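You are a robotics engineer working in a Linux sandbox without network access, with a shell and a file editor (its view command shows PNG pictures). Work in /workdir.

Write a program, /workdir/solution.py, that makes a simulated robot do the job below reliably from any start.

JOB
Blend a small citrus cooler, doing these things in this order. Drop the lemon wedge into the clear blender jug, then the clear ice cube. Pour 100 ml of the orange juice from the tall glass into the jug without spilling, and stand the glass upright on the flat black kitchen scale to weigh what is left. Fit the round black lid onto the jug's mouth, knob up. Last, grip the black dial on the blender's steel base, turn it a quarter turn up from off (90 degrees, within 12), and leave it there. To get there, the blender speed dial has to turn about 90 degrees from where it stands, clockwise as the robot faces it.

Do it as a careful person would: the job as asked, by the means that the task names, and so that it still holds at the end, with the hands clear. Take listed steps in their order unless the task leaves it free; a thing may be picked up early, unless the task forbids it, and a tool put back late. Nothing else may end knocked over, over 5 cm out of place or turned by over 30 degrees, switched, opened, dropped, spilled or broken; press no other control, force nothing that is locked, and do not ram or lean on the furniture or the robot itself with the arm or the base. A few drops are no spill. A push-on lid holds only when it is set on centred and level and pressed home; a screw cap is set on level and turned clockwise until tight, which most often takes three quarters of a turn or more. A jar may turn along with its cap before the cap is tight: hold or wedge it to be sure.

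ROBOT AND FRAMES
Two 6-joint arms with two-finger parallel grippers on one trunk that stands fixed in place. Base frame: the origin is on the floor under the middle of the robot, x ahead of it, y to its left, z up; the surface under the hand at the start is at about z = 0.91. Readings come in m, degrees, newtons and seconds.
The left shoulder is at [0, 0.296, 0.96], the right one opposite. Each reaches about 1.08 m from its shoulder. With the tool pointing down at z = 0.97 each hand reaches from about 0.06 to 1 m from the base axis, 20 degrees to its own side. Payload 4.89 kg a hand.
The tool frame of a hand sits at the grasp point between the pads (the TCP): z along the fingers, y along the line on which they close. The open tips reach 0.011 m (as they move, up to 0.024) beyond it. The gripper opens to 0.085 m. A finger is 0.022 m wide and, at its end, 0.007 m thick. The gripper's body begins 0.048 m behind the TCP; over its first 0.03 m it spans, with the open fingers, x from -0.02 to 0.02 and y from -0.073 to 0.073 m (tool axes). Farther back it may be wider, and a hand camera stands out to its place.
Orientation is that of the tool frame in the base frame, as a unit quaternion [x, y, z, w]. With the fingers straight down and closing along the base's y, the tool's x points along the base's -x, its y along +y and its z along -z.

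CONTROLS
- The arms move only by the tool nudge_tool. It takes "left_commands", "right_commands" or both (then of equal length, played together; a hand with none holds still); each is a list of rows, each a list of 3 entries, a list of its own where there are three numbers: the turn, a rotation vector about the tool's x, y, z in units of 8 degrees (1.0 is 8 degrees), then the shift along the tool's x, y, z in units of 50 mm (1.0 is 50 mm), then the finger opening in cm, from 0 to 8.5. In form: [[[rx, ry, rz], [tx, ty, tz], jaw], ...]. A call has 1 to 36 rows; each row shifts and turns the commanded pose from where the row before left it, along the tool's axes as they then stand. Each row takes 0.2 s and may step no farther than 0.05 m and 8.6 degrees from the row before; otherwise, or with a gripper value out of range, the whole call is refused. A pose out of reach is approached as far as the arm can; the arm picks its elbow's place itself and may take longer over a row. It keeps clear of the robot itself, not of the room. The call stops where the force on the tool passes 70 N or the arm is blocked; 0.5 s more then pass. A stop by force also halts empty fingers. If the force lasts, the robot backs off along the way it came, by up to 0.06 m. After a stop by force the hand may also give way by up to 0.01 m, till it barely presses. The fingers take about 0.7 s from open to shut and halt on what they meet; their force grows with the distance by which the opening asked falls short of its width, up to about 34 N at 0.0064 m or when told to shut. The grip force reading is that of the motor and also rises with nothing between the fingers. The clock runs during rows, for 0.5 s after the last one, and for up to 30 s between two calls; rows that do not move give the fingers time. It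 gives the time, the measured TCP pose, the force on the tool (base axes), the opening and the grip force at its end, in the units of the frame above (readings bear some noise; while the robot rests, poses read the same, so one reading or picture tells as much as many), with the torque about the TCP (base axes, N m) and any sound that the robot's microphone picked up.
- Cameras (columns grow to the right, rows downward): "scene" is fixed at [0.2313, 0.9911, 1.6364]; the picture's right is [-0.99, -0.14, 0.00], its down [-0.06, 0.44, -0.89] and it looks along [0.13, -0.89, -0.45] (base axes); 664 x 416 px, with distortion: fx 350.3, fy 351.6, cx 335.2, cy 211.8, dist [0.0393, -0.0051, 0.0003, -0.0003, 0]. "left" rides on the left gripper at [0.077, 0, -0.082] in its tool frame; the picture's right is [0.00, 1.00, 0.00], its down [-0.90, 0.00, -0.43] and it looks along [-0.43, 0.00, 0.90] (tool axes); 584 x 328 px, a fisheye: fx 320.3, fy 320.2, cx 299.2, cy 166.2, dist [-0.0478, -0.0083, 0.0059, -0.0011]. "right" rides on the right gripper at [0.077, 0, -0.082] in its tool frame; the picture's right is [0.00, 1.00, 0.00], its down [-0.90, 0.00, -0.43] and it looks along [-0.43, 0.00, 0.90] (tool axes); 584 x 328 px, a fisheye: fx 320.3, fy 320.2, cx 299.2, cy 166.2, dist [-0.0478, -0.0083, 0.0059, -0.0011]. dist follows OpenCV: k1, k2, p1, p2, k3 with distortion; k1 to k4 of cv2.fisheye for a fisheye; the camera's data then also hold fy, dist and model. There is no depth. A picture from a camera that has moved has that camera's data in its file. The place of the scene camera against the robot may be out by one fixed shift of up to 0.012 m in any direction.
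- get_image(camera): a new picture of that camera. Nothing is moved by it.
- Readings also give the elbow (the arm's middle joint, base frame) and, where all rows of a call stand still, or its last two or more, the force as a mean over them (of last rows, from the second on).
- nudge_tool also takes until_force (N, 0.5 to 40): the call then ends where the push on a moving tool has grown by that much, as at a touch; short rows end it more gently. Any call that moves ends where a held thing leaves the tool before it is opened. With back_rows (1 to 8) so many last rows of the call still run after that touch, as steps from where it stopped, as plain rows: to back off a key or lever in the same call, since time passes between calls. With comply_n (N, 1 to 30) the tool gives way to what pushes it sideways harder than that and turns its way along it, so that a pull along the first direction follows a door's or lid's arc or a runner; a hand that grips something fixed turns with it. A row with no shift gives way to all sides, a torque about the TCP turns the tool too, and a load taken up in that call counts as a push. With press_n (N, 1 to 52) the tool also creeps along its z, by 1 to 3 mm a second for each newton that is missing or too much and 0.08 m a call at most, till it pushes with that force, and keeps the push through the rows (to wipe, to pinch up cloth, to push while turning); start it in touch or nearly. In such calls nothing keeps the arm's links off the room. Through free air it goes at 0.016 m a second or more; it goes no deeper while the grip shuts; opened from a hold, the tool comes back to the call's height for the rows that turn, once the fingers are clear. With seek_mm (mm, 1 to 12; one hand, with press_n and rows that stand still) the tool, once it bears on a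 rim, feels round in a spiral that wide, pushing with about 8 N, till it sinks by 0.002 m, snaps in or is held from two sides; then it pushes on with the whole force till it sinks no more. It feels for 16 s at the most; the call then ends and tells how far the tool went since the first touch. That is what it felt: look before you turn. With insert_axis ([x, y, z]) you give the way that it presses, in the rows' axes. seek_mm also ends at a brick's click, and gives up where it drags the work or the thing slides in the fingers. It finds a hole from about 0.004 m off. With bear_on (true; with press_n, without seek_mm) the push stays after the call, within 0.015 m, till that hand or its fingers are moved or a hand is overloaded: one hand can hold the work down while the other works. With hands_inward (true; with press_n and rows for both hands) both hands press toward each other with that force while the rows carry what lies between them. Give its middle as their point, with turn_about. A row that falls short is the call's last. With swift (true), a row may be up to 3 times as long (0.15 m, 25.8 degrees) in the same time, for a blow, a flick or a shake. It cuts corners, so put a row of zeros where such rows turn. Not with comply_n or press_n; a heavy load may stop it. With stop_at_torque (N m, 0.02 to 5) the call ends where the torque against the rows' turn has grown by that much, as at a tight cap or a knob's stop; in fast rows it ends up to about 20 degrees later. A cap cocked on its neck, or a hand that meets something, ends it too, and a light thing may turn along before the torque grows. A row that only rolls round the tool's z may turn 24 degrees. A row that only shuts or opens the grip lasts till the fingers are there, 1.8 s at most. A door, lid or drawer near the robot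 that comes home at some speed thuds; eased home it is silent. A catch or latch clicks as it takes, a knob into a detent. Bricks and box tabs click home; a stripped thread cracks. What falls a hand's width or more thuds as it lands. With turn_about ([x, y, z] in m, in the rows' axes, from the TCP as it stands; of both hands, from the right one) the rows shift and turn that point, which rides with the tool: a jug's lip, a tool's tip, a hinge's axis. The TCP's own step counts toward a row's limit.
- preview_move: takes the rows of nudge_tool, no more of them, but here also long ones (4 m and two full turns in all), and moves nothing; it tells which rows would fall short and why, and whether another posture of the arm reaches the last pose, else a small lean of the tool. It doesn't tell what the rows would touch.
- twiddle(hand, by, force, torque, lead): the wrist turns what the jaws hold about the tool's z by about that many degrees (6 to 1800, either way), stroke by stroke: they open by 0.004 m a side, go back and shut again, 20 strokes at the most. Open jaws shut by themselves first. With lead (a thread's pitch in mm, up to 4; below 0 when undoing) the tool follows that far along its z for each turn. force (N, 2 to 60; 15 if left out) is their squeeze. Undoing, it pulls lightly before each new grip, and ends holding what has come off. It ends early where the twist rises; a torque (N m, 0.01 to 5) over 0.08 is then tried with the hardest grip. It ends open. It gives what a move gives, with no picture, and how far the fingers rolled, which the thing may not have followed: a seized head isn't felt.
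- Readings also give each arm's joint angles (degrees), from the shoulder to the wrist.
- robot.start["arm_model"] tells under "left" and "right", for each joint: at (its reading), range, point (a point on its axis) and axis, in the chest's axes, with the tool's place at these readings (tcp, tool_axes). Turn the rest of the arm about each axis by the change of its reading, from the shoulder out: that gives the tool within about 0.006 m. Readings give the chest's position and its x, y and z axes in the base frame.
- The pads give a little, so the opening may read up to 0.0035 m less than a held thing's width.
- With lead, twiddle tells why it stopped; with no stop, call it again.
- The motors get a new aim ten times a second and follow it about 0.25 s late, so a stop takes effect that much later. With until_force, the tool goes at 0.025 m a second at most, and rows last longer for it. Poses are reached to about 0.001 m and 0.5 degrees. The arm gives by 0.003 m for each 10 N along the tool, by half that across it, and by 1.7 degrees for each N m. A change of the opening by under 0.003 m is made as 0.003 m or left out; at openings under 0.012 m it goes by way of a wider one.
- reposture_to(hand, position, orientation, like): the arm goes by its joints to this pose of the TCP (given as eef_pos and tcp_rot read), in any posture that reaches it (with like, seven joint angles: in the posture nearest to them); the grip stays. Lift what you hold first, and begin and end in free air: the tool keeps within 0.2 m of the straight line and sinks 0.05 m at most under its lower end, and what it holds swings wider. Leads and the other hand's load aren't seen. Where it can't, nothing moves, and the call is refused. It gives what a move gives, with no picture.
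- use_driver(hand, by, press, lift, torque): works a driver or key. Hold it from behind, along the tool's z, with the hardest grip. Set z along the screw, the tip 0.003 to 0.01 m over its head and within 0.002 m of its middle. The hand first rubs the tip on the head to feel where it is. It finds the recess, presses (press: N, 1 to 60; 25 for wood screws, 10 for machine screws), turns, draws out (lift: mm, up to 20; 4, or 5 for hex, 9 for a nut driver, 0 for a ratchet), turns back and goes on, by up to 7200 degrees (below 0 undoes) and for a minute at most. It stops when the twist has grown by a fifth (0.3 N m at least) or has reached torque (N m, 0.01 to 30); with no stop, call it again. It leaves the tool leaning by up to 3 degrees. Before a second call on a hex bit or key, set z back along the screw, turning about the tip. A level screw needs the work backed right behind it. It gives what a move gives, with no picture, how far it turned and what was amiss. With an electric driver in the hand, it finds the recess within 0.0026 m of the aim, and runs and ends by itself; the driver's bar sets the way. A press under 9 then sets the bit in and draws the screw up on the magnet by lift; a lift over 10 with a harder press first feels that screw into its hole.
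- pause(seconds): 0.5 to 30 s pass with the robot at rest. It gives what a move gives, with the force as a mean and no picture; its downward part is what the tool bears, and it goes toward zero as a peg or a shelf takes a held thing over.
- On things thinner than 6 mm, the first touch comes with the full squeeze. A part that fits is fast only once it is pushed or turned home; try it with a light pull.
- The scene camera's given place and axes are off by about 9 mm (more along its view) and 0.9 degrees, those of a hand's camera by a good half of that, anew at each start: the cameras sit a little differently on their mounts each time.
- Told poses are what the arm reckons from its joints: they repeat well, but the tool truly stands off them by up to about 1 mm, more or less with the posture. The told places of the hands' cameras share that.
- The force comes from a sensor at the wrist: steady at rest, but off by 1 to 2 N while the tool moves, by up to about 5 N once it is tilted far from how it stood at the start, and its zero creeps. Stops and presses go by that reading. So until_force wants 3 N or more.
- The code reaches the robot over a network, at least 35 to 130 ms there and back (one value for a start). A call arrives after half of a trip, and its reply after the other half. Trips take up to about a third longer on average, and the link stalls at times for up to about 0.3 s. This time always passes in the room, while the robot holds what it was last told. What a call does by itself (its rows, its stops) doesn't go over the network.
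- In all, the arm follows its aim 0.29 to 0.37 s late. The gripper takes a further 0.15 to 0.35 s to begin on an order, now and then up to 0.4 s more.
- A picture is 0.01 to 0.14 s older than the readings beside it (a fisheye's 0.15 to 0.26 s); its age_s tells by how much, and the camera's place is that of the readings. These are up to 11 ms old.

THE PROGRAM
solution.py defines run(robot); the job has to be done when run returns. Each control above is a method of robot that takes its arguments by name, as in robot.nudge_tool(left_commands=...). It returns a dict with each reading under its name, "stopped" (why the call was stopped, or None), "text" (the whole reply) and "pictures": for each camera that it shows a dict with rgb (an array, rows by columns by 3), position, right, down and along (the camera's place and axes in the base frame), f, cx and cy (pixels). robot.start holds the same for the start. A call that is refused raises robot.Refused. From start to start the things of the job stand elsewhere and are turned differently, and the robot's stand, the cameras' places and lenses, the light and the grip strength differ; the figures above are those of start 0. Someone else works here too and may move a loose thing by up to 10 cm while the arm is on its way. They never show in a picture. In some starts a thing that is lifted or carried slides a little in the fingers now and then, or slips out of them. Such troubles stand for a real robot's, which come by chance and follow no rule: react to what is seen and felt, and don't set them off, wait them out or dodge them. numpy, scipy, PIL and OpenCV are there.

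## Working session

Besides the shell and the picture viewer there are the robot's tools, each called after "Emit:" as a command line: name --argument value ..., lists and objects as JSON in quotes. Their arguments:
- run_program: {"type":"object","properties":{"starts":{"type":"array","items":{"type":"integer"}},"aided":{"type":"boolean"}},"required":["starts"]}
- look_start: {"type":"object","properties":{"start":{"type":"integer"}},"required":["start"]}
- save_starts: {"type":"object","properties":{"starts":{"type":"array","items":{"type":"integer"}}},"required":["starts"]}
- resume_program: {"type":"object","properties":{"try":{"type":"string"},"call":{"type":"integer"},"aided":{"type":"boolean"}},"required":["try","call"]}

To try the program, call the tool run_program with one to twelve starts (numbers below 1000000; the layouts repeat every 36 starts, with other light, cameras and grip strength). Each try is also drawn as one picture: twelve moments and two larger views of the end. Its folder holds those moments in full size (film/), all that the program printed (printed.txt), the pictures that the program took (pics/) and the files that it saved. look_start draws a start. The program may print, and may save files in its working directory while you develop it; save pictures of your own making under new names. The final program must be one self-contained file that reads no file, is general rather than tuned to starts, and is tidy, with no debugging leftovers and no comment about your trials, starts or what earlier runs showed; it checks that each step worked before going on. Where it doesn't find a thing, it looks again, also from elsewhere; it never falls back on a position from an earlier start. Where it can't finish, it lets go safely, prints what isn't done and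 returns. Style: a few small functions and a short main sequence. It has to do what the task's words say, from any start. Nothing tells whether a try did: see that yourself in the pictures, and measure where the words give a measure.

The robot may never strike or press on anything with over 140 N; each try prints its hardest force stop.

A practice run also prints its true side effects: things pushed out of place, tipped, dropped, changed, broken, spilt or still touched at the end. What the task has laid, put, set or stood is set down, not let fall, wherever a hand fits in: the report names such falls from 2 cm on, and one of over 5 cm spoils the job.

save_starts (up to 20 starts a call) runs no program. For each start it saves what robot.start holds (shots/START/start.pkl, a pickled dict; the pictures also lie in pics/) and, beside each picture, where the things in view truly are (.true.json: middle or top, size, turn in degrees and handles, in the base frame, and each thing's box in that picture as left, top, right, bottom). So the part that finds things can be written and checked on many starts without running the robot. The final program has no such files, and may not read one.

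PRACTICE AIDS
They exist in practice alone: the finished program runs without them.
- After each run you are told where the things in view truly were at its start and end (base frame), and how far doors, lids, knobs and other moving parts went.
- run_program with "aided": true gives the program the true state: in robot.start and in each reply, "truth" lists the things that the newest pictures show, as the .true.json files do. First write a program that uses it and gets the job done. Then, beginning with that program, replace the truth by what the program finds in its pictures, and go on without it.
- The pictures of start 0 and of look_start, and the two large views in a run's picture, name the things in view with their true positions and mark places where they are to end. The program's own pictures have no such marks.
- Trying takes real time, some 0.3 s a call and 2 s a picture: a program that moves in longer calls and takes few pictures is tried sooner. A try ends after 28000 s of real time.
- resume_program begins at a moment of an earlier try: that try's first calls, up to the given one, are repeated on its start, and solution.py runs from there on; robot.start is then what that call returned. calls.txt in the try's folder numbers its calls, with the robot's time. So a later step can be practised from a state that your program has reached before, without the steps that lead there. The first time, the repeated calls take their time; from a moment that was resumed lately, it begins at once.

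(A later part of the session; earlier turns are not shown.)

View /workdir/dev/v.png

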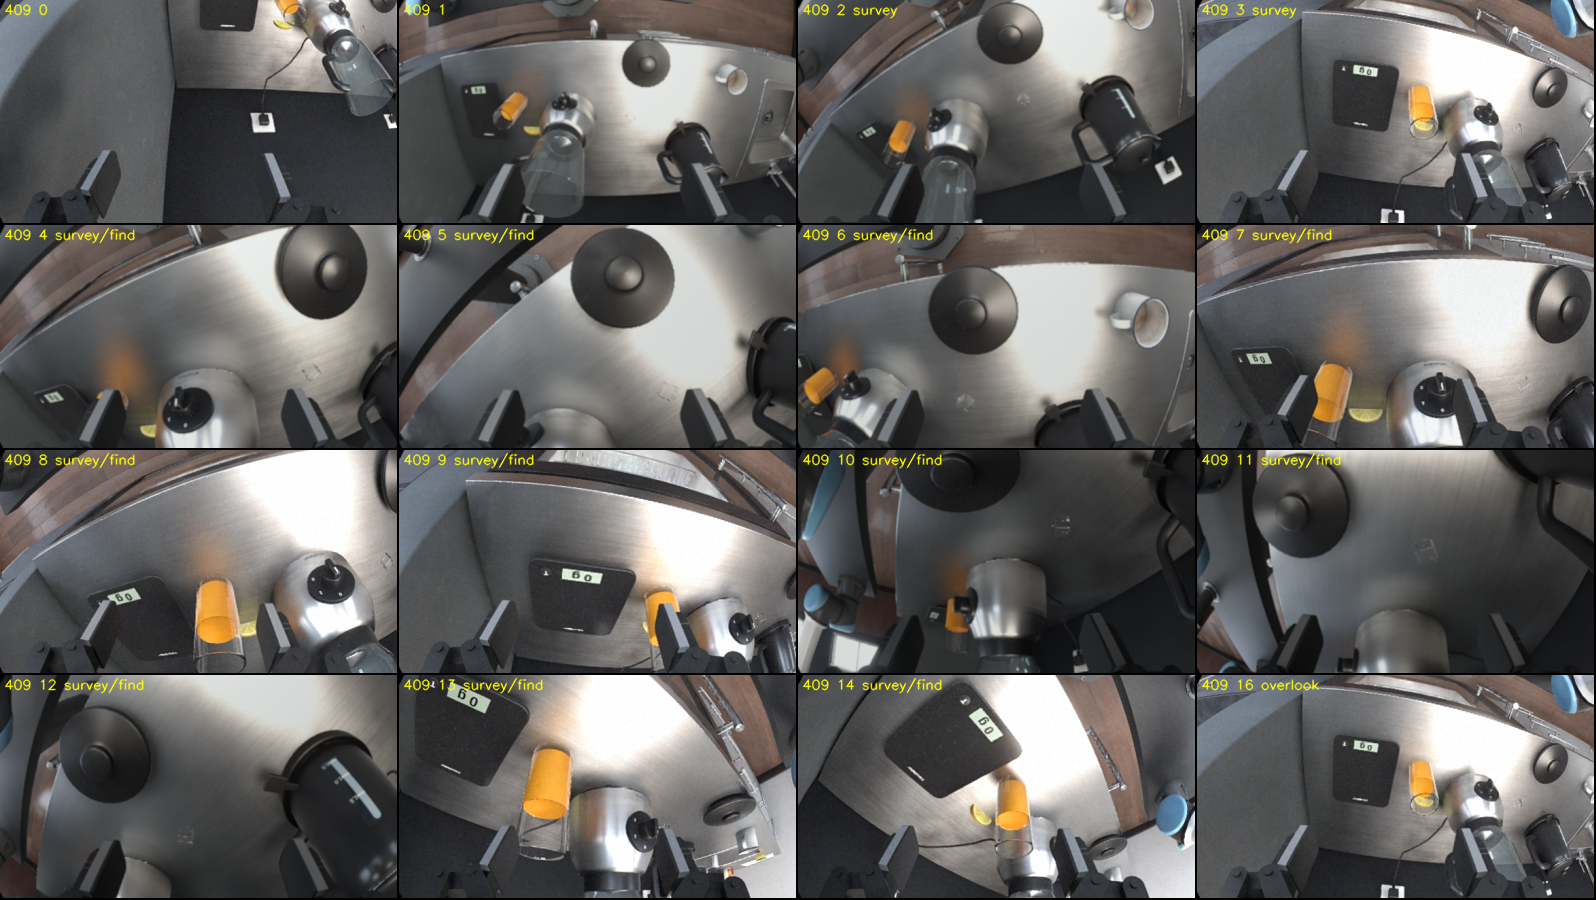

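```bash
cd /workdir; ls; ls src dev runs; wc -l src/*; cat src/a_head.py src/b_arm.py
```

```text
dev
pics
runs
shots
solution.py
src
start0
dev:
base.py
cache_008_start13.pkl
cache_008_start19.pkl
cache_008_start22.pkl
cache_008_start27.pkl
cache_009_start361.pkl
cache_009_start362.pkl
cache_009_start367.pkl
cache_009_start368.pkl
cache_009_start369.pkl
cache_009_start371.pkl
cache_009_start373.pkl
cache_009_start376.pkl
cache_009_start378.pkl
cache_009_start384.pkl
cache_009_start390.pkl
cache_009_start391.pkl
cam.py
data.py
dev.txt
e1.py
e2.py
e3.py
e4.py
f1.py
f2.py
f3.py
fing.pkl
g1.py
g2.py
h1.py
joint.pkl
kin.py
log.pkl
m0.png
m1.png
m2.png
m3.png
m4.png
m5.png
mock.py
mock.txt
mont.py
o.py
o1
o2
p1.py
p10.py
p11.py
p12.py
p13.py
p14.py
p15.py
p16.py
p17.py
p2.py
p3.py
p4.py
p5.py
p6.py
p7.py
p8.py
p9.py
poses.py
r1.py
r2.py
r3.py
show.py
smoke.py
t1.py
t2.py
t3.py
t4.py
t5.py
t6.py
t7.py
tab.py
tab.txt
tab2.py
v.png
v1.py
v2.png

runs:
003_start9
004_start5
005_start5
006_start5
007_start3
008_start13
008_start19
008_start22
008_start27
009_start361
009_start362
009_start367
009_start368
009_start369
009_start371
009_start373
009_start376
009_start378
009_start384
009_start390
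009_start391
011_start24
011_start373
011_start5
011_start9
012_start1
012_start16
012_start19
012_start27
012_start31
012_start373
013_start19
013_start27
013_start31
013_start373
014_start373
015_start31
016_start31
017_start396
017_start397
017_start398
017_start400
017_start403
017_start404
017_start407
017_start409
018_start403

src:
a_head.py
b_arm.py
c_view.py
d_find.py
e_kitchen.py
f_job.py
  102 src/a_head.py
  273 src/b_arm.py
  114 src/c_view.py
  202 src/d_find.py
  158 src/e_kitchen.py
  328 src/f_job.py
 1177 total
"""Blend a citrus cooler: lemon, ice, 100 ml of juice, glass on the scale, lid, dial.

Things are found by fitting their outlines to the hand cameras' pictures. Moves are
checked against a simple model of the arms and of what stands on the counter.
Lengths are in metres and angles in degrees; places are in the base frame.
"""
from collections import namedtuple
from contextlib import suppress
from functools import lru_cache, partial
from itertools import product

import cv2
import numpy as np
from scipy.ndimage import map_coordinates
from scipy.optimize import least_squares
from scipy.sparse.csgraph import dijkstra
from scipy.spatial.distance import cdist
from scipy.spatial.transform import Rotation

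COUNTER = 0.91
UP = np.array([0.0, 0.0, 1.0])

# Sizes of the things of the job; heights are above the floor.
JUG_RADIUS, JUG_TOP = 0.068, COUNTER + 0.355
DIAL_HEIGHT, DIAL_OUT, DIAL_SLOPE = COUNTER + 0.084, 0.081, 3.4
GLASS_RADIUS, GLASS_HEIGHT, GLASS_DEPTH = 0.032, 0.15, 0.138
LID_RADIUS, LID_TOP, LID_PLUG = 0.073, COUNTER + 0.025, 0.012
PAN_TOP, PAN_BEHIND = COUNTER + 0.018, 0.018
ICE_SIDE = 0.025

Pose = namedtuple("Pose", "p R")


class Trouble(Exception):
    """A step did not go as it should."""


def unit(v):
    return v / (np.linalg.norm(v, axis=-1, keepdims=True) + 1e-12)


def toward(heading):
    """The level direction with this heading."""
    a = np.radians(heading)
    return np.stack([np.cos(a), np.sin(a), 0 * a], -1)


def heading_of(v):
    return np.degrees(np.arctan2(v[1], v[0]))


def at(xy, z):
    return np.array([xy[0], xy[1], z])


def apart(a, b):
    """The level distance between two places."""
    return np.hypot(a[0] - b[0], a[1] - b[1])


def bore(height):
    """The glass's inner radius at this height over its floor."""
    return 0.027 + 0.03 * height


def level_hand(heading, pitch=0.0, roll=0.0):
    """Tool axes for fingers that point along a heading, with the camera on top."""
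    forward = Rotation.from_euler("ZYX", [heading, pitch, roll], degrees=True).as_matrix()
    return forward @ np.array([[0.0, 0, 1], [0, -1, 0], [1, 0, 0]])


def hanging_hand(heading, lean=0.0, cant=0.0):
    """Tool axes for fingers that point down, the camera behind; they lean along the heading and cant across it."""
    return level_hand(heading, 90 - lean, 180) @ Rotation.from_euler("x", cant, degrees=True).as_matrix()


def backed(pose, distance):
    return Pose(pose.p - distance * pose.R[:, 2], pose.R)


def raised(pose, height):
    return Pose(pose.p + height * UP, pose.R)


def between(a, b, shares):
    """Poses at these shares of the way from a to b."""
    turn = Rotation.from_matrix(a.R.T @ b.R).as_rotvec()
    turns = Rotation.from_rotvec(shares[:, None] * turn).as_matrix()
    return [Pose(a.p + k * (b.p - a.p), a.R @ r) for k, r in zip(shares, turns)]


def line(a, b, speed=0.2, spin=38.0, ease=False):
    """Poses from a to b, one for each row of 0.2 s."""
    angle = np.degrees(Rotation.from_matrix(a.R.T @ b.R).magnitude())
    seconds = max(np.linalg.norm(b.p - a.p) / speed, angle / spin)
    count = int(np.ceil(5 * seconds * (1.5 if ease else 1))) + (2 if ease else 0)
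    s = np.linspace(0, 1, max(count, 1) + 1)[1:]
    return between(a, b, s * s * (3 - 2 * s) if ease else s)


def chain(poses, **pace):
    return [pose for a, b in zip(poses, poses[1:]) for pose in line(a, b, **pace)]


# ---------------------------------------------------------------- arms

CAMERA = np.array([0.077, 0.0, -0.082])
CAMERA_TILT = 25.5
OPEN = 0.085
NO_LOAD = np.zeros((0, 4))

# Joint angles by which the wrist swings over between its two postures, all in front of the counter.
TO_LEVEL_POSTURE = [(33, -15, 0, 85, 40, -20, 10), (51, -25, 0, 114, -1, -141, 0)]
TO_HANGING_POSTURE = [(29, 15, 0, 45, 215, -25, -125), (29, 0, 0, 60, 130, 25, -45), (30, -20, 0, 80, 71, 94, 20)]


def tip_reach(gap):
    """How far the finger tips stand beyond the TCP at this opening."""
    return 0.024 - 0.013 * (gap / OPEN) ** 2.5


def hand_balls(gap):
    """Balls (x, y, z, radius) in tool axes that cover the gripper and its camera."""
    tip, half = tip_reach(gap), gap / 2
    finger = [(x * (0.011 - r), half + r - 0.001, tip - z, r)
              for x in (-1, 1) for z, r in ((0.005, 0.005), (0.017, 0.0065), (0.03, 0.008))]
    finger += [(0, half + 0.012, tip - 0.046, 0.017), (0, 0.035 + 0.23 * gap, -0.058, 0.021),
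               (0, 0.043, -0.082, 0.023)]
    body = [(0, 0, -0.08, 0.032), (0, 0, -0.115, 0.043), (0, 0, -0.155, 0.045), (0, 0, -0.2, 0.045),
            (0, 0, -0.26, 0.044), (0.082, 0, -0.092, 0.032), (0.055, 0, -0.125, 0.025)]
    return np.array(finger + [(x, -y, z, r) for x, y, z, r in finger] + body)


def block(xy, radius, top, half=(0.0, 0.0), bottom=0.0):
    """An upright obstacle: a rectangle of these half sides, grown by the radius."""
    return [xy[0], xy[1], half[0], half[1], radius, bottom, top]


def distance_to(blocks, points):
    """The distance from each point to the nearest block; below zero inside one."""
    b, p = np.array(blocks), points[..., None, :]
    side = np.linalg.norm(np.maximum(np.abs(p[..., :2] - b[:, :2]) - b[:, 2:4], 0), axis=-1) - b[:, 4]
    over = np.maximum(p[..., 2] - b[:, 6], b[:, 5] - p[..., 2])
    outside = np.hypot(np.maximum(side, 0), np.maximum(over, 0))
    return (outside + np.minimum(np.maximum(side, over), 0)).min(-1)


class Arm:
    """One arm with its gripper and camera."""

    def __init__(self, robot, name):
        self.robot, self.name = robot, name
        self.side = 1 if name == "left" else -1
        self.reply = robot.start
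        self.model, self.chest = robot.start["arm_model"][name], np.array(robot.start["chest position"])
        self.shoulder = self.chest + self.model["point"][0]
        self.opening = OPEN
        self.load = NO_LOAD
        self.taken_at = None
        self.mounts = []
        self.other = None

    @property
    def pose(self):
        axes = Rotation.from_quat(self.reply[self.name + "_tcp_rot"]).as_matrix()
        return Pose(np.array(self.reply[self.name + "_eef_pos"]), axes)

    @property
    def gap(self):
        return self.reply[self.name + "_finger_gap"]

    @property
    def flipped(self):
        """Whether the wrist is in its posture for a level hand."""
        return self.reply[self.name + "_joint angles"][5] < 0

    @property
    def home(self):
        """A pose in front of the counter that overlooks it and leaves room for the other arm."""
        if self.flipped:
            return Pose(np.array([0.33, -0.17, 1.25]), level_hand(0))
        if self.side > 0:
            return Pose(np.array([0.32, 0.36, 1.34]), hanging_hand(-25, 12))
        return Pose(np.array([0.29, -0.15, 1.34]), hanging_hand(10, 12))

    def distance(self, pose):
        return np.linalg.norm(self.pose.p - pose.p)

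    def heading_to(self, place):
        """The heading of the arm's plane when the hand is over this place."""
        d = place[:2] - self.shoulder[:2]
        return heading_of(d) + self.side * np.degrees(np.arcsin(min(0.134 / np.linalg.norm(d), 1)))

    def skeleton(self, p, R):
        """Elbow and wrist joints for these tool poses, and whether the joints can take them."""
        z = R[:, :, 2]
        wrist3 = p - 0.242 * z
        d = wrist3 - self.shoulder
        span = np.hypot(d[:, 0], d[:, 1])
        plane = np.degrees(np.arctan2(d[:, 1], d[:, 0]) + self.side * np.arcsin(np.minimum(0.134 / span, 1)))
        across = toward(plane + 90)
        link = unit(np.cross(z, across)) * (-1 if self.flipped else 1)
        wrist2 = wrist3 - 0.1 * link
        wrist1 = wrist2 + 0.127 * self.side * across
        out, high = ((wrist1 - self.shoulder) * toward(plane)).sum(1), wrist1[:, 2] - self.shoulder[2]
        reach = np.hypot(out, high)
        rise = np.arctan2(high, out) + np.arccos(np.clip((0.425**2 + reach**2 - 0.392**2) / (0.85 * reach), -1, 1))
        elbow = self.shoulder + 0.425 * (np.cos(rise)[:, None] * toward(plane) + np.sin(rise)[:, None] * UP)
        forearm, bend = (np.degrees(np.arctan2(v[:, 2], (v * toward(plane)).sum(1))) for v in (wrist1 - elbow, link))
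        unwound = ((R[:, :, 0] * link).sum(1) < np.cos(np.radians(10))) & ((bend - forearm + 155) % 360 < 338)
        able = (span > 0.17) & (reach < 0.81) & (reach > 0.17) & unwound & (np.abs((z * across).sum(1)) < 0.96)
        return elbow - 0.138 * self.side * across, elbow, wrist1, wrist2, wrist3, able

    def balls(self, poses, gap):
        """Centres and radii of balls that cover the arm at each pose, and which poses it can take."""
        p, R = np.array([q.p for q in poses]), np.array([q.R for q in poses])
        housing, elbow, wrist1, wrist2, wrist3, able = self.skeleton(p, R)
        hand = np.vstack([hand_balls(gap), self.load])
        links = [(a + s * (b - a), radius) for a, b, steps, radius in [
            (housing, self.shoulder + housing - elbow, (0, 0.2, 0.4), 0.066),
            (elbow, wrist1, np.linspace(0, 0.9, 10), 0.042),
            (wrist1, wrist2, (-0.15, 0.25, 0.65), 0.042),
            (wrist2, wrist3, (-0.2, 0.25, 0.65), 0.042)] for s in steps]
        centres, radii = zip(*links)
        centres = np.concatenate([p[:, None] + hand[:, :3] @ R.transpose(0, 2, 1), np.stack(centres, 1)], 1)
        return centres, np.r_[hand[:, 3], radii], able

    def clearance(self, poses, blocks, gap=None):
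        """The free room round the arm at each pose; -1 where it cannot take the pose."""
        centres, radii, able = self.balls(poses, self.gap if gap is None else gap)
        others, sizes, _ = self.other.balls([self.other.pose], OPEN)
        big = sizes > 0.015
        to_other = (np.linalg.norm(centres[:, :, None] - others[0, big], axis=-1) - sizes[big]).min(-1) - 0.02
        room = np.minimum(distance_to(blocks, centres), to_other) - radii
        return np.where(able, room.min(1), -1.0)

    def commands(self, poses):
        """The rows that lead from the present pose through these."""
        rows = []
        for last, pose in zip([self.pose] + poses, poses):
            turn = Rotation.from_matrix(last.R.T @ pose.R).as_rotvec(degrees=True)
            shift = last.R.T @ (pose.p - last.p)
            rows.append([(turn / 8).tolist(), (shift / 0.05).tolist(), 100 * self.opening])
        return {self.name + "_commands": rows}

    def reaches(self, poses):
        """Whether the robot expects to get through these poses without falling short."""
        spaced = poses[::-1][::1 + len(poses) // 37][::-1]
        return "would fall short" not in self.robot.preview_move(**self.commands(spaced))["text"]

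    def follow(self, poses, **options):
        """Play the poses as rows; gives the reason if the robot stopped on the way."""
        if not self.reaches(poses):
            raise Trouble(f"the {self.name} hand cannot reach where it is to go")
        for first in range(0, len(poses), 36):
            self.reply = self.robot.nudge_tool(**self.commands(poses[first:first + 36]), **options)
            if self.reply["stopped"]:
                return self.reply["stopped"]
        return None

    def move(self, poses):
        """Play the poses and make sure that the hand got to the last one."""
        stopped = self.follow(poses)
        if not stopped and 0.002 < self.distance(poses[-1]) < 0.03:
            stopped = self.follow(line(self.pose, poses[-1], speed=0.1))
        if stopped or self.distance(poses[-1]) > 0.008:
            raise Trouble(f"the {self.name} hand did not get where it was sent ({stopped})")

    def go(self, goal, **pace):
        self.move(line(self.pose, goal, **pace))

    def feel(self, goal, force, speed=0.025):
        """Creep toward the goal; tells whether the hand met something first."""
        return bool(self.follow(line(self.pose, goal, speed), until_force=force))

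    def jaws(self, opening):
        self.opening = opening
        self.reply = self.robot.nudge_tool(**{self.name + "_commands": [[[0, 0, 0], [0, 0, 0], 100 * opening]]})

    def wait(self, seconds):
        self.reply = self.robot.pause(seconds=seconds)

    def grip(self, name, widths, load=NO_LOAD):
        """Shut the fingers on a thing and make sure that they hold something of its width."""
        self.jaws(0)
        if not widths[0] < self.gap < widths[1]:
            raise Trouble(f"the fingers shut to {self.gap:.3f} m, not on the {name}")
        self.taken_at, self.load = self.pose, load

    def release(self, opening):
        self.taken_at, self.load = None, NO_LOAD
        self.jaws(opening)

    @property
    def holding(self):
        return self.taken_at is not None and self.gap > 0.008

    def waypoints(self, goal, count):
        """Poses that a route to the goal may pass: behind and above its ends, and strewn between them."""
        ends = [self.pose, goal, self.home]
        poses = ends + [step(end, d) for end in ends[:2] for step in (backed, raised) for d in (0.03, 0.08, 0.16)]
        rng = np.random.default_rng(0)
        for _ in range(count):
            a, b = (ends[i] for i in rng.choice(3, 2, replace=False, p=[0.4, 0.4, 0.2]))
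            along, turned = np.clip(rng.uniform(-0.3, 1.3) + rng.normal(0, [0, 0.5]), 0, 1)
            aside = rng.uniform([-0.14, -0.1, -0.03], [0.05, 0.1, 0.16]) * rng.uniform(0.3, 1)
            tilt = Rotation.from_rotvec(rng.normal(0, 0.1, 3) * (not self.flipped)).as_matrix()
            poses.append(Pose(a.p + along * (b.p - a.p) + aside, between(a, b, np.array([turned]))[0].R @ tilt))
        return poses

    def route(self, goal, blocks, margin, count):
        """The shortest way over the waypoints that keeps the margin from the blocks, or None."""
        nodes = self.waypoints(goal, count)
        ends = list(zip(nodes[:2], self.clearance(nodes[:2], blocks)))

        def clear(poses):
            points = np.array([pose.p for pose in poses])
            near = [max(room, -0.03) + 0.15 * np.linalg.norm(points - end.p, axis=1) for end, room in ends]
            return self.clearance(poses, blocks) > np.minimum(np.minimum(*near) - 0.003, margin)

        nodes = nodes[:2] + [node for node, free in zip(nodes[2:], clear(nodes[2:])) if free][:400]
        p, R = np.array([q.p for q in nodes]), np.array([q.R.ravel() for q in nodes])
        length, passed = cdist(p, p) + 0.1 * cdist(R, R), set()
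        cost = 0.02 + length + length**2 * count / 200
        for _ in range(400):
            before, way = dijkstra(cost, indices=1, return_predecessors=True)[1], [0]
            while way[-1] != 1 and before[0] >= 0:
                way.append(before[way[-1]])
            for i, j in set(zip(way, way[1:])) - passed:
                passed.add((i, j))
                if not clear(line(nodes[i], nodes[j], speed=0.07, spin=20)).all():
                    cost[i, j] = cost[j, i] = np.inf
            if np.isfinite(cost[way[:-1], way[1:]]).all():
                return [nodes[i] for i in way] if len(way) > 1 else None
        return None

    def travel(self, goal, blocks, speed=0.2, **pace):
        """Go to the goal by a route that keeps clear of the blocks; slowly if it is narrow."""
        if self.distance(goal) < 0.002 and np.abs(self.pose.R - goal.R).max() < 0.01:
            return None
        for margin, count in ((0.03, 0), (0.025, 200), (0.015, 600), (0.008, 1500)):
            way = self.route(goal, blocks, margin, count)
            if way and self.reaches(way[1:]):
                return self.move(chain(way, speed=min(speed, 8 * margin), **pace))
        raise Trouble(f"there is no clear way for the {self.name} hand")

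    def change_posture(self, stages):
        """Go through these sets of joint angles."""
        for joints in stages:
            p, axes = np.array(self.model["tcp"]), Rotation.from_matrix(np.transpose(self.model["tool_axes"]))
            for point, axis, angle in zip(*(np.array(column)[::-1] for column in (
                    self.model["point"], self.model["axis"], np.subtract(joints, self.model["at"])))):
                turn = Rotation.from_rotvec(angle * axis, degrees=True)
                p, axes = point + turn.apply(p - point), turn * axes
            self.reply = self.robot.reposture_to(hand=self.name, position=(self.chest + p).tolist(),
                                                 orientation=axes.as_quat().tolist(), like=list(joints))
            if self.reply["stopped"]:
                raise Trouble(f"the {self.name} arm was stopped while it changed its posture")

    def view(self, reply):
        """The hand camera's picture in a reply; the first few also tell how the camera sits on the hand."""
        picture = reply["pictures"][self.name]
        if len(self.mounts) < 5 and self.gap > OPEN - 0.001:
            self.mounts.append(camera_mount(View(picture, self.pose, self.gap, np.zeros(6))))
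        return View(picture, self.pose, self.gap, np.median(self.mounts or [np.zeros(6)], axis=0))

    def look(self):
        self.wait(0.5)
        return self.view(self.robot.get_image(camera=self.name))


def viewpoint(target, heading, pitch, distance):
    """The pose of a hanging hand whose camera looks at the target from this side and distance."""
    axes = hanging_hand(heading, 90 - CAMERA_TILT - pitch)
    return Pose(target - distance * level_hand(heading, pitch)[:, 2] - axes @ CAMERA, axes)
```

```bash
cd /workdir; cat src/c_view.py src/d_find.py
```

```text
# ---------------------------------------------------------------- pictures

class View:
    """A picture from a hand's fisheye camera, corrected for how the camera sits on its mount."""

    def __init__(self, picture, pose, gap, mount):
        self.pose = pose
        self.focal = np.array([picture["f"], picture["fy"]])
        self.middle = np.array([picture["cx"], picture["cy"]]) - 0.5
        self.bend = [*picture["dist"][::-1], 1]
        self.rgb = cv2.GaussianBlur(np.asarray(picture["rgb"], np.float32), (0, 0), 0.7)
        self.shade = np.log(self.rgb.mean(2) + 12)
        self.warmth = (self.rgb[..., :2].mean(2) - self.rgb[..., 2]) / (self.rgb.max(2) + 20)
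        self.remount(mount)
        self.free = np.pad(np.ones(np.subtract(self.shade.shape, 6), np.float32), 3)
        for solid in finger_solids(gap):
            self.free *= self.outside(pose.p + solid @ pose.R.T)

    def remount(self, mount):
        """Shift and turn the camera from its place on the hand; both in tool axes."""
        tilt = Rotation.from_euler("y", -CAMERA_TILT, degrees=True).as_matrix()
        axes = Rotation.from_rotvec(mount[3:]).as_matrix() @ tilt @ np.array([[0.0, -1, 0], [1, 0, 0], [0, 0, 1]])
        self.eye, self.axes = self.pose.p + self.pose.R @ (CAMERA + mount[:3]), self.pose.R @ axes
        return self

    def pixels(self, points):
        q = (points - self.eye) @ self.axes
        r = np.hypot(q[..., 0], q[..., 1]) + 1e-12
        angle = np.minimum(np.arctan2(r, q[..., 2]), 1.3)
        return self.middle + self.focal * q[..., :2] * (angle * np.polyval(self.bend, angle**2) / r)[..., None]

    def ground(self, pixels, z):
        """Where the rays through these pixels meet the level plane at height z."""
        d = (np.asarray(pixels, float) - self.middle) / self.focal
        bent = angle = np.linalg.norm(d, axis=-1, keepdims=True)
        for _ in range(6):
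            angle = bent / np.polyval(self.bend, angle**2)
        ray = np.concatenate([unit(d) * np.sin(angle), np.cos(angle)], -1) @ self.axes.T
        return self.eye + ray * (z - self.eye[2]) / np.minimum(ray[..., 2:], -1e-3)

    def outside(self, solid, margin=3):
        """A mask of the pixels that do not show the convex solid with these corners."""
        mask = np.ones_like(self.shade)
        ahead = solid[unit(solid - self.eye) @ self.axes[:, 2] > 0.3]
        if len(ahead) > 2:
            hull = cv2.convexHull(self.pixels(ahead).round().astype(np.int32))
            cv2.polylines(cv2.fillConvexPoly(mask, hull, 0), [hull], True, 0, 2 * margin)
        return mask

    def edges(self, outline):
        """Pixels of an outline's points and the picture's direction to the outline's outer side."""
        ends = self.pixels(outline)
        along = unit(ends[..., 1, :] - ends[..., 0, :])
        return ends[..., 0, :], along[..., ::-1] * [-1, 1]

    def steps(self, image, outline, width):
        """How much the image rises outward across each point of the outline, and whether that is in view."""
        spots, outward = self.edges(outline)
        return sample(image, spots + width * outward) - sample(image, spots - width * outward), sample(self.free, spots)


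def sample(image, spots):
    return map_coordinates(image, [spots[..., 1], spots[..., 0]], order=1)


def finger_solids(gap):
    """Corners of two convex solids for each finger, in tool axes."""
    tip, half = tip_reach(gap), gap / 2
    parts = [[(x, half + y, tip - z) for x in (-width, width) for y, z in section] for width, section in [
        (0.012, [(-0.001, -0.001), (0.008, -0.001), (0.022, 0.04), (-0.001, 0.04)]),
        (0.02, [(-0.022, 0.045), (0.035, 0.045), (0.05, 0.065), (-0.022, 0.065)])]]
    return [np.array(part) * [1, side, 1] for part in parts for side in (1, -1)]


def path(points):
    """An outline through these points: each is paired with one a little farther on."""
    return np.stack([points[..., :-1, :], points[..., :-1, :] + 0.01 * np.diff(points, axis=-2)], -2) \
        + np.diff(points, axis=-2)[..., None, :] / 2


def polygon(corners, spacing):
    """The outline of a closed polygon; seen from outside, it runs anticlockwise."""
    corners = np.array(corners, float)
    return np.concatenate([path(np.linspace(a, b, 2 + int(np.linalg.norm(b - a) / spacing)))
                           for a, b in zip(corners, np.roll(corners, -1, 0))])


def arc(radius, z, headings):
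    """The outline of a level circle round the origin, at these headings."""
    return np.stack([radius * toward(headings + turn) for turn in (0, 0.2)], -2) + z * UP


def camera_mount(view):
    """How the camera sits on the hand, from the bright sides of the open finger tips."""
    strips = np.concatenate([polygon([(0.0115, a, -0.026), (0.0115, b, -0.026), (0.0115, b, 0.0081), (0.0115, a, 0.0081)],
                                     0.0012) for a, b in ((0.0439, 0.0491), (-0.0491, -0.0439))])
    strips = view.pose.p + strips @ view.pose.R.T
    shifts = np.array(list(product(np.arange(-0.015, 0.0151, 0.001), repeat=3)))
    step, _ = view.steps(np.exp(view.shade / 2), strips[::3] - (shifts @ view.pose.R.T)[:, None, None], 1.5)
    mount = np.r_[shifts[np.tanh(step / 1.8).mean(1).argmin()], 0, 0, 0]
    for reach in (4, 3, 2):
        spots, outward = view.remount(mount).edges(strips)
        offsets = np.arange(-reach, reach + 0.1, 0.25)
        profile = sample(np.exp(view.shade), spots[:, None] + offsets[:, None] * outward[:, None])
        fall = profile[:, :-4] - profile[:, 4:]
        found = spots + offsets[fall.argmax(1) + 2, None] * outward
        good = (fall.max(1) > 2) & (fall.argmax(1) > 0) & (fall.argmax(1) < fall.shape[1] - 1)

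        def misfit(m):
            return np.r_[((view.remount(m).pixels(strips[:, 0]) - found) * outward).sum(1)[good], m[3:] / 0.005]
        mount = least_squares(misfit, mount, loss="soft_l1", f_scale=0.3, x_scale=0.001).x
    return mount


# ---------------------------------------------------------------- finding things

def agreement(views, image, outline, contrast):
    """A score from -1 to 1 for each row of parameters: does the image step up outward across its outline?"""
    def score(rows, blur):
        total, seen = 0.0, 0.0
        for view in views:
            points = outline(view, rows)
            away = np.linalg.norm(points[:, :1, 0] - view.eye, axis=-1, keepdims=True)
            step, free = view.steps(getattr(view, image), points, np.maximum(1.0, 0.8 * blur * view.focal[0] / away))
            total, seen = total + (np.tanh(step / contrast) * free).mean(1), seen + free.mean(1)
        return total / np.maximum(seen + 0.05, 0.45 * len(views) ** 0.5)
    return score


def grid(*ranges):
    """All rows of parameters within these (low, high, step) ranges."""
    return np.stack(np.meshgrid(*[np.arange(a, b + 1e-9, step) for a, b, step in ranges]), -1).reshape(-1, len(ranges))


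def with_each(places, *values):
    """Rows of parameters: each place with each of these values."""
    return np.c_[np.repeat(places, len(values), axis=0), np.tile(values, len(places))]


def best_fit(score, rows, steps):
    """The row of parameters that scores best, refined by ever finer steps, and its score."""
    values = np.concatenate([score(part, steps[0]) for part in np.array_split(rows, 1 + len(rows) // 2000)])
    moves, fits = grid(*[(-1, 1, 1)] * len(steps)), []
    for _ in range(3):
        row, step = rows[values.argmax()], np.array(steps, float)
        values[np.linalg.norm(rows[:, :2] - row[:2], axis=1) < 2.5 * steps[0]] = -9
        while step[0] > 0.00015:
            for _ in range(4):
                row = row + step * moves[(score(row + step * moves, step[0]) - 1e-6 * np.abs(moves).sum(1)).argmax()]
            step /= 2
        fits.append((score(row[None], 0)[0], row))
    return max(fits, key=lambda fit: fit[0])[::-1]


def placed(outline, rows):
    """The outline moved to each row's x and y, and turned by its third entry if it has one."""
    turns = Rotation.from_euler("z", rows[:, 2] if rows.shape[1] > 2 else 0 * rows[:, 0], degrees=True).as_matrix()
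    return outline @ turns.transpose(0, 2, 1)[:, None] + (rows[:, :2] @ np.eye(2, 3))[:, None, None]


def drum_outline(view, places, foot, top, counts):
    """The outline of an upright drum at each place; its foot and top are (radius, height)."""
    to_eye = view.eye[:2] - places
    facing = heading_of(to_eye.T)[:, None]
    half = np.degrees(np.arccos(np.minimum(top[0] / np.linalg.norm(to_eye, axis=1, keepdims=True), 1)))
    near, side, far = ((np.arange(count) + 0.5) / max(count, 1) for count in counts)
    headings = np.hstack([half * (2 * near - 1), half + 0 * side, half + (360 - 2 * half) * far, 0 * side - half])
    share = np.r_[0 * near, side, 1 + 0 * far, side]
    onward = np.repeat([[0.2, 0], [0, 0.01], [0.2, 0], [0, -0.01]], np.array(counts)[[0, 1, 2, 1]], axis=0)
    points = []
    for turn, rise in (0 * onward.T, onward.T):
        radius, z = ((a + (b - a) * (share + rise))[..., None] for a, b in zip(foot, top))
        points.append(radius * toward(facing + headings + turn) + z * UP)
    return np.stack(points, -2) + (places @ np.eye(2, 3))[:, None, None]


def plate_outline():
    """The black plate round the dial, from the blender's axis."""
    axes = Rotation.from_euler("y", DIAL_SLOPE - 90, degrees=True).as_matrix()
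    return arc(0.0362, 0, np.arange(0, 360, 10)) @ axes.T + [-0.0785, 0, DIAL_HEIGHT - 0.0005]


def fit_blender(views, places):
    """Where the blender's axis stands, from the dial's plate and the black collar on the steel."""
    def outline(view, rows):
        return np.concatenate([placed(plate_outline(), rows),
                               drum_outline(view, rows, (0.052, COUNTER + 0.15), (0.052, COUNTER + 0.17), (14, 0, 0))], 1)
    return best_fit(agreement(views, "shade", outline, 0.5), places, (0.006, 0.006))


def fit_lid(views, places, base=COUNTER):
    """The middle of the black lid whose underside is at this height."""
    def outline(view, rows):
        return drum_outline(view, rows, (LID_RADIUS, base + 0.0123), (LID_RADIUS, base + 0.0218), (20, 0, 24))
    return best_fit(agreement(views, "shade", outline, 0.2), places, (0.006, 0.006))


def fit_scale(views, places):
    """The scale's middle and turn, from its dark slab and its bright display."""
    slab = polygon([(x * 0.109, y * 0.084, PAN_TOP - 0.003) for x, y in ((1, 1), (-1, 1), (-1, -1), (1, -1))], 0.022)
    display = polygon([(x * 0.0126 - 0.0856, y * 0.0304, PAN_TOP) for x, y in ((1, 1), (1, -1), (-1, -1), (-1, 1))], 0.007)
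    outline = np.concatenate([slab, display])
    score = agreement(views, "shade", lambda view, rows: placed(outline, rows), 0.3)
    return best_fit(score, with_each(places, -12, 0, 12), (0.008, 0.008, 6))


def juice_agreement(views, base, counts):
    """The score of rows (x, y, depth) for the orange column in a glass whose foot is at this height."""
    def outline(view, rows):
        depth, floor = rows[:, 2:], base + GLASS_HEIGHT - GLASS_DEPTH
        return drum_outline(view, rows[:, :2], (bore(0), floor), (bore(depth), floor + depth), counts)
    return agreement(views, "warmth", outline, -0.2)


def fit_juice(views, places, base=COUNTER):
    """Where the glass stands and how deep its juice is."""
    rows = with_each(places, *np.arange(0.02, 0.13, 0.02))
    return best_fit(juice_agreement(views, base, (10, 12, 14)), rows, (0.008, 0.008, 0.008))


def fit_depth(view, foot):
    """How deep the juice is in a glass whose foot is known to be here, from the far edge of its surface."""
    rows = with_each(foot[None, :2], *np.arange(0.002, GLASS_DEPTH, 0.0002))
    scores = juice_agreement([view], foot[2], (0, 0, 30))(rows, 0)
    return rows[scores.argmax(), 2], scores.max()


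def fit_pointer(view, blender):
    """How far the white stripe on the dial is turned clockwise from straight up."""
    axes = level_hand(0, DIAL_SLOPE)
    stripe = polygon([(0.003, -0.0012, 0), (0.003, 0.0012, 0), (0.014, 0.0012, 0), (0.014, -0.0012, 0)], 0.0015)
    middle = at(blender - [DIAL_OUT, 0], DIAL_HEIGHT) - 0.024 * axes[:, 2]
    score = agreement([view], "shade", lambda view, rows: middle + placed(stripe, rows) @ axes.T, -0.5)
    row, fit = best_fit(score, grid((-0.003, 0.003, 0.001), (-0.003, 0.003, 0.001), (-30, 150, 5)), (0.001, 0.001, 5))
    return row[2], fit


def counter_mask(view, corner, blocks):
    """A mask of the pixels that show the bare counter, whose front right corner is given."""
    rows, columns = np.indices(view.shade.shape)
    ground = view.ground(np.stack([columns, rows], -1), COUNTER)
    mask = view.free * (ground[..., :2] > corner + [0.009, 0.025]).all(-1) * (np.linalg.norm(ground - view.eye, axis=-1) < 0.9)
    around = toward(np.arange(7.5, 360, 15))
    for x, y, half_x, half_y, radius, bottom, top in blocks:
        ring = [x, y, 0] + np.sign(around) * [half_x, half_y, 0] + (radius + 0.002) * around
        mask *= view.outside(np.vstack([ring + max(bottom, COUNTER) * UP, ring + top * UP]))
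    return cv2.erode(mask, np.ones((3, 3)))


def yellow_patches(view):
    """The outlines, in pixels, of yellow patches of a lemon wedge's size."""
    red, green, blue = view.rgb.transpose(2, 0, 1)
    yellow = view.counter * (2 * green - red - blue) / (view.rgb.max(2) + 20) > 0.15
    contours = [c[:, 0] for c in cv2.findContours(np.uint8(yellow), cv2.RETR_EXTERNAL, cv2.CHAIN_APPROX_NONE)[0]]
    return [c for c in contours if 5e-4 < cv2.contourArea(np.float32(view.ground(c, COUNTER + 0.012)[:, :2])) < 4e-3]


def fit_lemon(views, places):
    """The wedge's middle and turn from its outline in the views, and the share of the outline that fits."""
    patches = [(view, patch, view.ground(patch, COUNTER + 0.012).mean(0)) for view in views for patch in yellow_patches(view)]
    patches = [patch for patch in patches if cdist([patch[2][:2]], places).min() < 0.015]
    if not patches:
        return None, 0.0
    middles = np.array([middle for *_, middle in patches])
    near = cdist(middles, middles) < 0.02
    near = near[near.sum(1).argmax()]
    along, around = np.radians(grid((0, 180, 15), (0, 75, 15))).T
    radius = 0.0265 * np.abs(np.sin(along))**0.85
    wedge = np.c_[0.036 * np.cos(along), radius * np.cos(around) - 0.0105, radius * np.sin(around) + COUNTER]
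    ways = toward(np.arange(0, 360, 15))[:, :2].T

    def misfit(row):
        points = placed(wedge[:, None], row[None])[0, :, 0]
        return np.concatenate([((view.pixels(points) @ ways).max(0) - (patch @ ways).max(0) + 0.5)
                               * np.linalg.norm(middle - view.eye) / view.focal[0]
                               for (view, patch, middle), used in zip(patches, near) if used])
    fits = [least_squares(misfit, [*middles[near, :2].mean(0), turn], loss="soft_l1", f_scale=0.001, x_scale=[1, 1, 2000])
            for turn in range(0, 360, 90)]
    fit = min(fits, key=lambda fit: fit.cost)
    return fit.x, np.mean(np.abs(fit.fun) < 0.003)


def glints(view):
    """How much each pixel of the bare counter stands out as a fine line, from 0 to 1, and where that can be told."""
    grey = np.sqrt(view.rgb.mean(2) + 30)
    fine = cv2.GaussianBlur((grey - cv2.GaussianBlur(grey, (0, 0), 1.2))**2, (0, 0), 0.6)
    glare = view.rgb.min(2) > max(0.97 * np.percentile(view.rgb.min(2), 99.8), 180)
    shown = view.counter * ~glare
    return shown * fine / (fine + 30 * np.median(fine[~glare]) + 0.0005), shown


def fit_ice(views, places):
    """The ice cube's middle and turn: its edges glint, and the counter round it is smooth."""
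    half = ICE_SIDE / 2 - 0.001
    wire = np.array([np.roll([a, b, c], k) for a, b, c, k in product((-0.7, 0, 0.7), (-1, 1), (-1, 1), range(3))])
    ring = np.r_[0.031 * toward(np.arange(0, 360, 20)), 0.038 * toward(np.arange(10, 360, 20))]
    points = np.r_[half * wire, ring] + (COUNTER + ICE_SIDE / 2) * UP
    layers = [(view, *glints(view)) for view in views]

    @lru_cache(None)
    def softened(k, width):
        return cv2.GaussianBlur(layers[k][1], (0, 0), width) if width else layers[k][1]

    def score(rows, blur):
        total = seen = 0.0
        for k, (view, _, mask) in enumerate(layers):
            spots = view.pixels(placed(points[:, None], rows)[:, :, 0])
            glint, shown = (np.reshape(sample(image, spots), (len(rows), 2, -1)).mean(2)
                            for image in (softened(k, round(400 * blur)), mask))
            weight = (0.25 / np.linalg.norm(rows[:, :2] @ np.eye(2, 3) + COUNTER * UP - view.eye, axis=1))**2
            total = total + weight * (glint[:, 0] - 1.3 * glint[:, 1] * shown[:, 0] / (shown[:, 1] + 0.01))
            seen = seen + weight * np.sqrt(shown[:, 0])
        return total / np.maximum(seen, 0.6)
    return best_fit(score, with_each(places, 0, 45), (0.004, 0.004, 24))
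```

```bash
cd /workdir; cat src/e_kitchen.py
```

```text
# ---------------------------------------------------------------- the kitchen

# For each thing: how it is fitted, the least score that counts as seen, and the room that it takes.
FINDERS = {"blender": (fit_blender, 0.36, 0.0), "scale": (fit_scale, 0.45, 0.06), "lid": (fit_lid, 0.66, 0.06),
           "glass": (fit_juice, 0.42, 0.015), "lemon": (fit_lemon, 0.45, 0.0), "ice": (fit_ice, 0.2, 0.005)}

# Blocks that stand for each thing, round its own place. The blender's include the appliances beside it.
SHAPES = {
    "blender": [block((0, 0), 0.087, 1.06), block((0, 0), 0.07, JUG_TOP + 0.002),
                block((-0.09, 0), 0.018, 1.013, bottom=0.975), block((-0.08, 0), 0.004, 1.03, (0, 0.033), 0.958),
                block((0, -0.08), 0.012, 1.25, (0, 0.03), 1.115),
                block((0.125, -0.025), 0.035, COUNTER + 0.007), block((0.19, -0.065), 0.045, COUNTER + 0.007),
                block((0.118, 0.418), 0.09, 1.13), block((0.118, 0.31), 0.025, 1.11), block((0.02, 0.36), 0.02, 0.96),
                block((-0.15, 0.515), 0.045, 0.99, (0, 0.015))],
    "scale": [block((0, 0), 0, PAN_TOP + 0.002, (0.11, 0.085))],
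    "lid": [block((0, 0), LID_RADIUS + 0.001, LID_TOP), block((0, 0), 0.026, LID_TOP + 0.015)],
    "glass": [block((0, 0), GLASS_RADIUS + 0.001, COUNTER + GLASS_HEIGHT)],
    "lemon": [block((0, 0), 0.036, COUNTER + 0.025)],
    "ice": [block((0, 0), 0.016, COUNTER + ICE_SIDE)],
    "weighed glass": [block((0, 0), GLASS_RADIUS + 0.003, PAN_TOP + GLASS_HEIGHT)],
    "fitted lid": [block((0, 0), LID_RADIUS + 0.002, JUG_TOP + 0.028)]}

# The counter's front edge, the wall behind it and the tall cabinet at its right end, from the blender's nook.
EDGE, WALL, CABINET = -0.247, 0.38, -0.503
ROBOT_POST = [block((-0.11, 0), 0.04, 1.5), block((-0.06, 0), 0.1, 1.62, bottom=1.48)]


class Kitchen:
    """The two arms, and where the things stand as far as their cameras have shown."""

    def __init__(self, robot):
        self.left, self.right = self.arms = Arm(robot, "left"), Arm(robot, "right")
        self.left.other, self.right.other = self.right, self.left
        self.views = [arm.view(robot.start) for arm in self.arms]
        self.empty_views = []  # those that did not show a thing where it was believed to be
        self.places = {}
        self.loose = ["scale", "lid", "glass", "lemon", "ice"]  # what is still on the counter
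        self.juice_to_keep = None

    @property
    def blender(self):
        return self.places["blender"]

    @property
    def pan(self):
        """The middle of the scale's pan."""
        return at(self.places["scale"], PAN_TOP) + PAN_BEHIND * toward(self.places["scale"][2])

    def things(self, *without):
        return [np.add(part, [*place[:2], 0, 0, 0, 0, 0])
                for name, place in self.places.items() if name not in without for part in SHAPES[name]]

    def blocks(self, *without):
        """All that the arms have to keep clear of, but for the named things."""
        if "blender" not in self.places:
            return ROBOT_POST + [block((1.45, 0), 0, JUG_TOP, (1, 2))]
        x, y = self.blender
        room = [block((x + WALL + 1, 0), 0, 3, (1, 2)), block((x + EDGE + 1, y + CABINET - 1), 0, 3, (1, 1))]
        counter = [] if "counter" in without else [block((x + EDGE + 1, 0), 0, COUNTER, (1, 2))]
        return ROBOT_POST + room + counter + self.things(*without)

    def sight(self, name, views, reach=None):
        """Tell whether the views show a thing, anywhere or within reach of its last place; if so, note where."""
        fit, least, room = FINDERS[name]
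        if name == "blender":
            places = grid((0.35, 0.9, 0.006), (-0.35, 0.4, 0.006))
        else:
            places = self.blender + grid((EDGE, 0.2, 0.006), (CABINET + 0.03, 0.5, 0.006))
            places = places[distance_to(self.things(name), places @ np.eye(2, 3) + COUNTER * UP) > room]
        if reach:
            places = places[apart(places.T, self.places[name]) < reach]
        if name in ("lemon", "ice"):
            for view in views:
                view.counter = counter_mask(view, self.blender + [EDGE, CABINET], self.things(name))
        place, score = fit(views, places)
        if score > least:
            self.places[name] = place
        return score > least

    def go_home(self, arm):
        if arm.opening < OPEN and not arm.holding:
            opening_room = arm.clearance([arm.pose], self.blocks(), OPEN)[0]
            if opening_room < 0.01:
                arm.travel(arm.home, self.blocks())
            arm.release(OPEN)
        arm.travel(arm.home, self.blocks())

    def close_look(self, arm, target, heading, distance, *without):
        """A picture of the target from a free place with a clear line of sight, near this heading and distance."""
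        self.go_home(arm.other)
        options = grid((-110, 85, 15), (32, 85, 13), (distance, distance + 0.12, 0.06))
        poses = [viewpoint(target, *option) for option in options]
        eyes = np.array([pose.p + pose.R @ CAMERA for pose in poses])
        sight_lines = target + (eyes - target)[:, None] * np.linspace(0.12, 1, 12)[:, None]
        hidden = np.maximum(0.018 - distance_to(self.things(*without) + ROBOT_POST, sight_lines).min(1), 0)
        cost = np.abs(options - [heading, 56, 0]) @ [0.007, 0.01, 3] + 100 * hidden
        arm.travel(poses[(cost + 9 * (arm.clearance(poses, self.blocks()) < 0.015)).argmin()], self.blocks())
        return arm.look()

    def find(self, name):
        """Tell whether a thing shows anywhere on the counter; look from one more place after another until it does."""
        middle = self.places.get("blender", np.array([0.6, 0.0]))
        for ahead, turn in ((-0.12, 0), (-0.03, -40)):
            for aside, heading in ((0.04, -15), (0.16, -40), (0.28, -10), (-0.06, 0), (-0.18, -15), (-0.3, 10)):
                if self.sight(name, self.views):
                    return True
                arm = self.left if aside > 0 or self.right.flipped else self.right
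                target = at(middle + [ahead, aside], COUNTER)
                self.views.append(self.close_look(arm, target, heading + turn * arm.side, 0.33))
        return self.sight(name, self.views)

    def need(self, name):
        if not self.find(name):
            raise Trouble(f"the {name} is not to be seen")

    def overlook(self):
        """Take both hands home and bring the places of the larger things up to date."""
        for arm in sorted(self.arms, key=lambda arm: -apart(arm.pose.p, arm.home.p)):
            self.go_home(arm)
        self.views, self.empty_views = self.empty_views + [arm.look() for arm in self.arms], []
        for name in ("scale", "lid", "glass"):
            if name in self.loose:
                self.sight(name, self.views, 0.13 if name in self.places else None)

    def inspect(self, arm, name):
        """Look at a thing from close by until a picture shows it where it is believed to be."""
        for heading in (-20, -65, 25, -35):
            before = self.places[name]
            view = self.close_look(arm, at(before, COUNTER + 0.015), heading, 0.21, name)
            if not self.sight(name, [view], 0.13):
                self.empty_views.append(view)
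            elif apart(before, self.places[name]) < 0.02:
                return
        raise Trouble(f"the {name} is not where it seemed to be")

    def has_moved(self, arm, name, by):
        """Tell from one more picture whether the thing is now somewhere else."""
        before = self.places[name]
        if self.sight(name, [arm.look()], 0.13) and apart(before, self.places[name]) > by:
            return True
        self.places[name] = before
        return False

    def take_off_counter(self, name):
        self.places.pop(name, None)
        self.loose.remove(name)

    def put_down(self, arm):
        """Set what the hand holds back down where it was taken, and draw the fingers away."""
        if arm.holding:
            place, blocks = arm.taken_at, self.blocks("lemon", "ice", "glass" if arm.flipped else "lid")
            arm.travel(raised(place, 0.05), blocks, speed=0.1, spin=20)
            arm.feel(raised(place, -0.003), 4, speed=0.015)
        if arm.opening == 0:
            arm.release(min(max(arm.gap + 0.025, 0.044), OPEN))
            arm.follow(line(arm.pose, backed(arm.pose, 0.07), speed=0.1), until_force=10)
```

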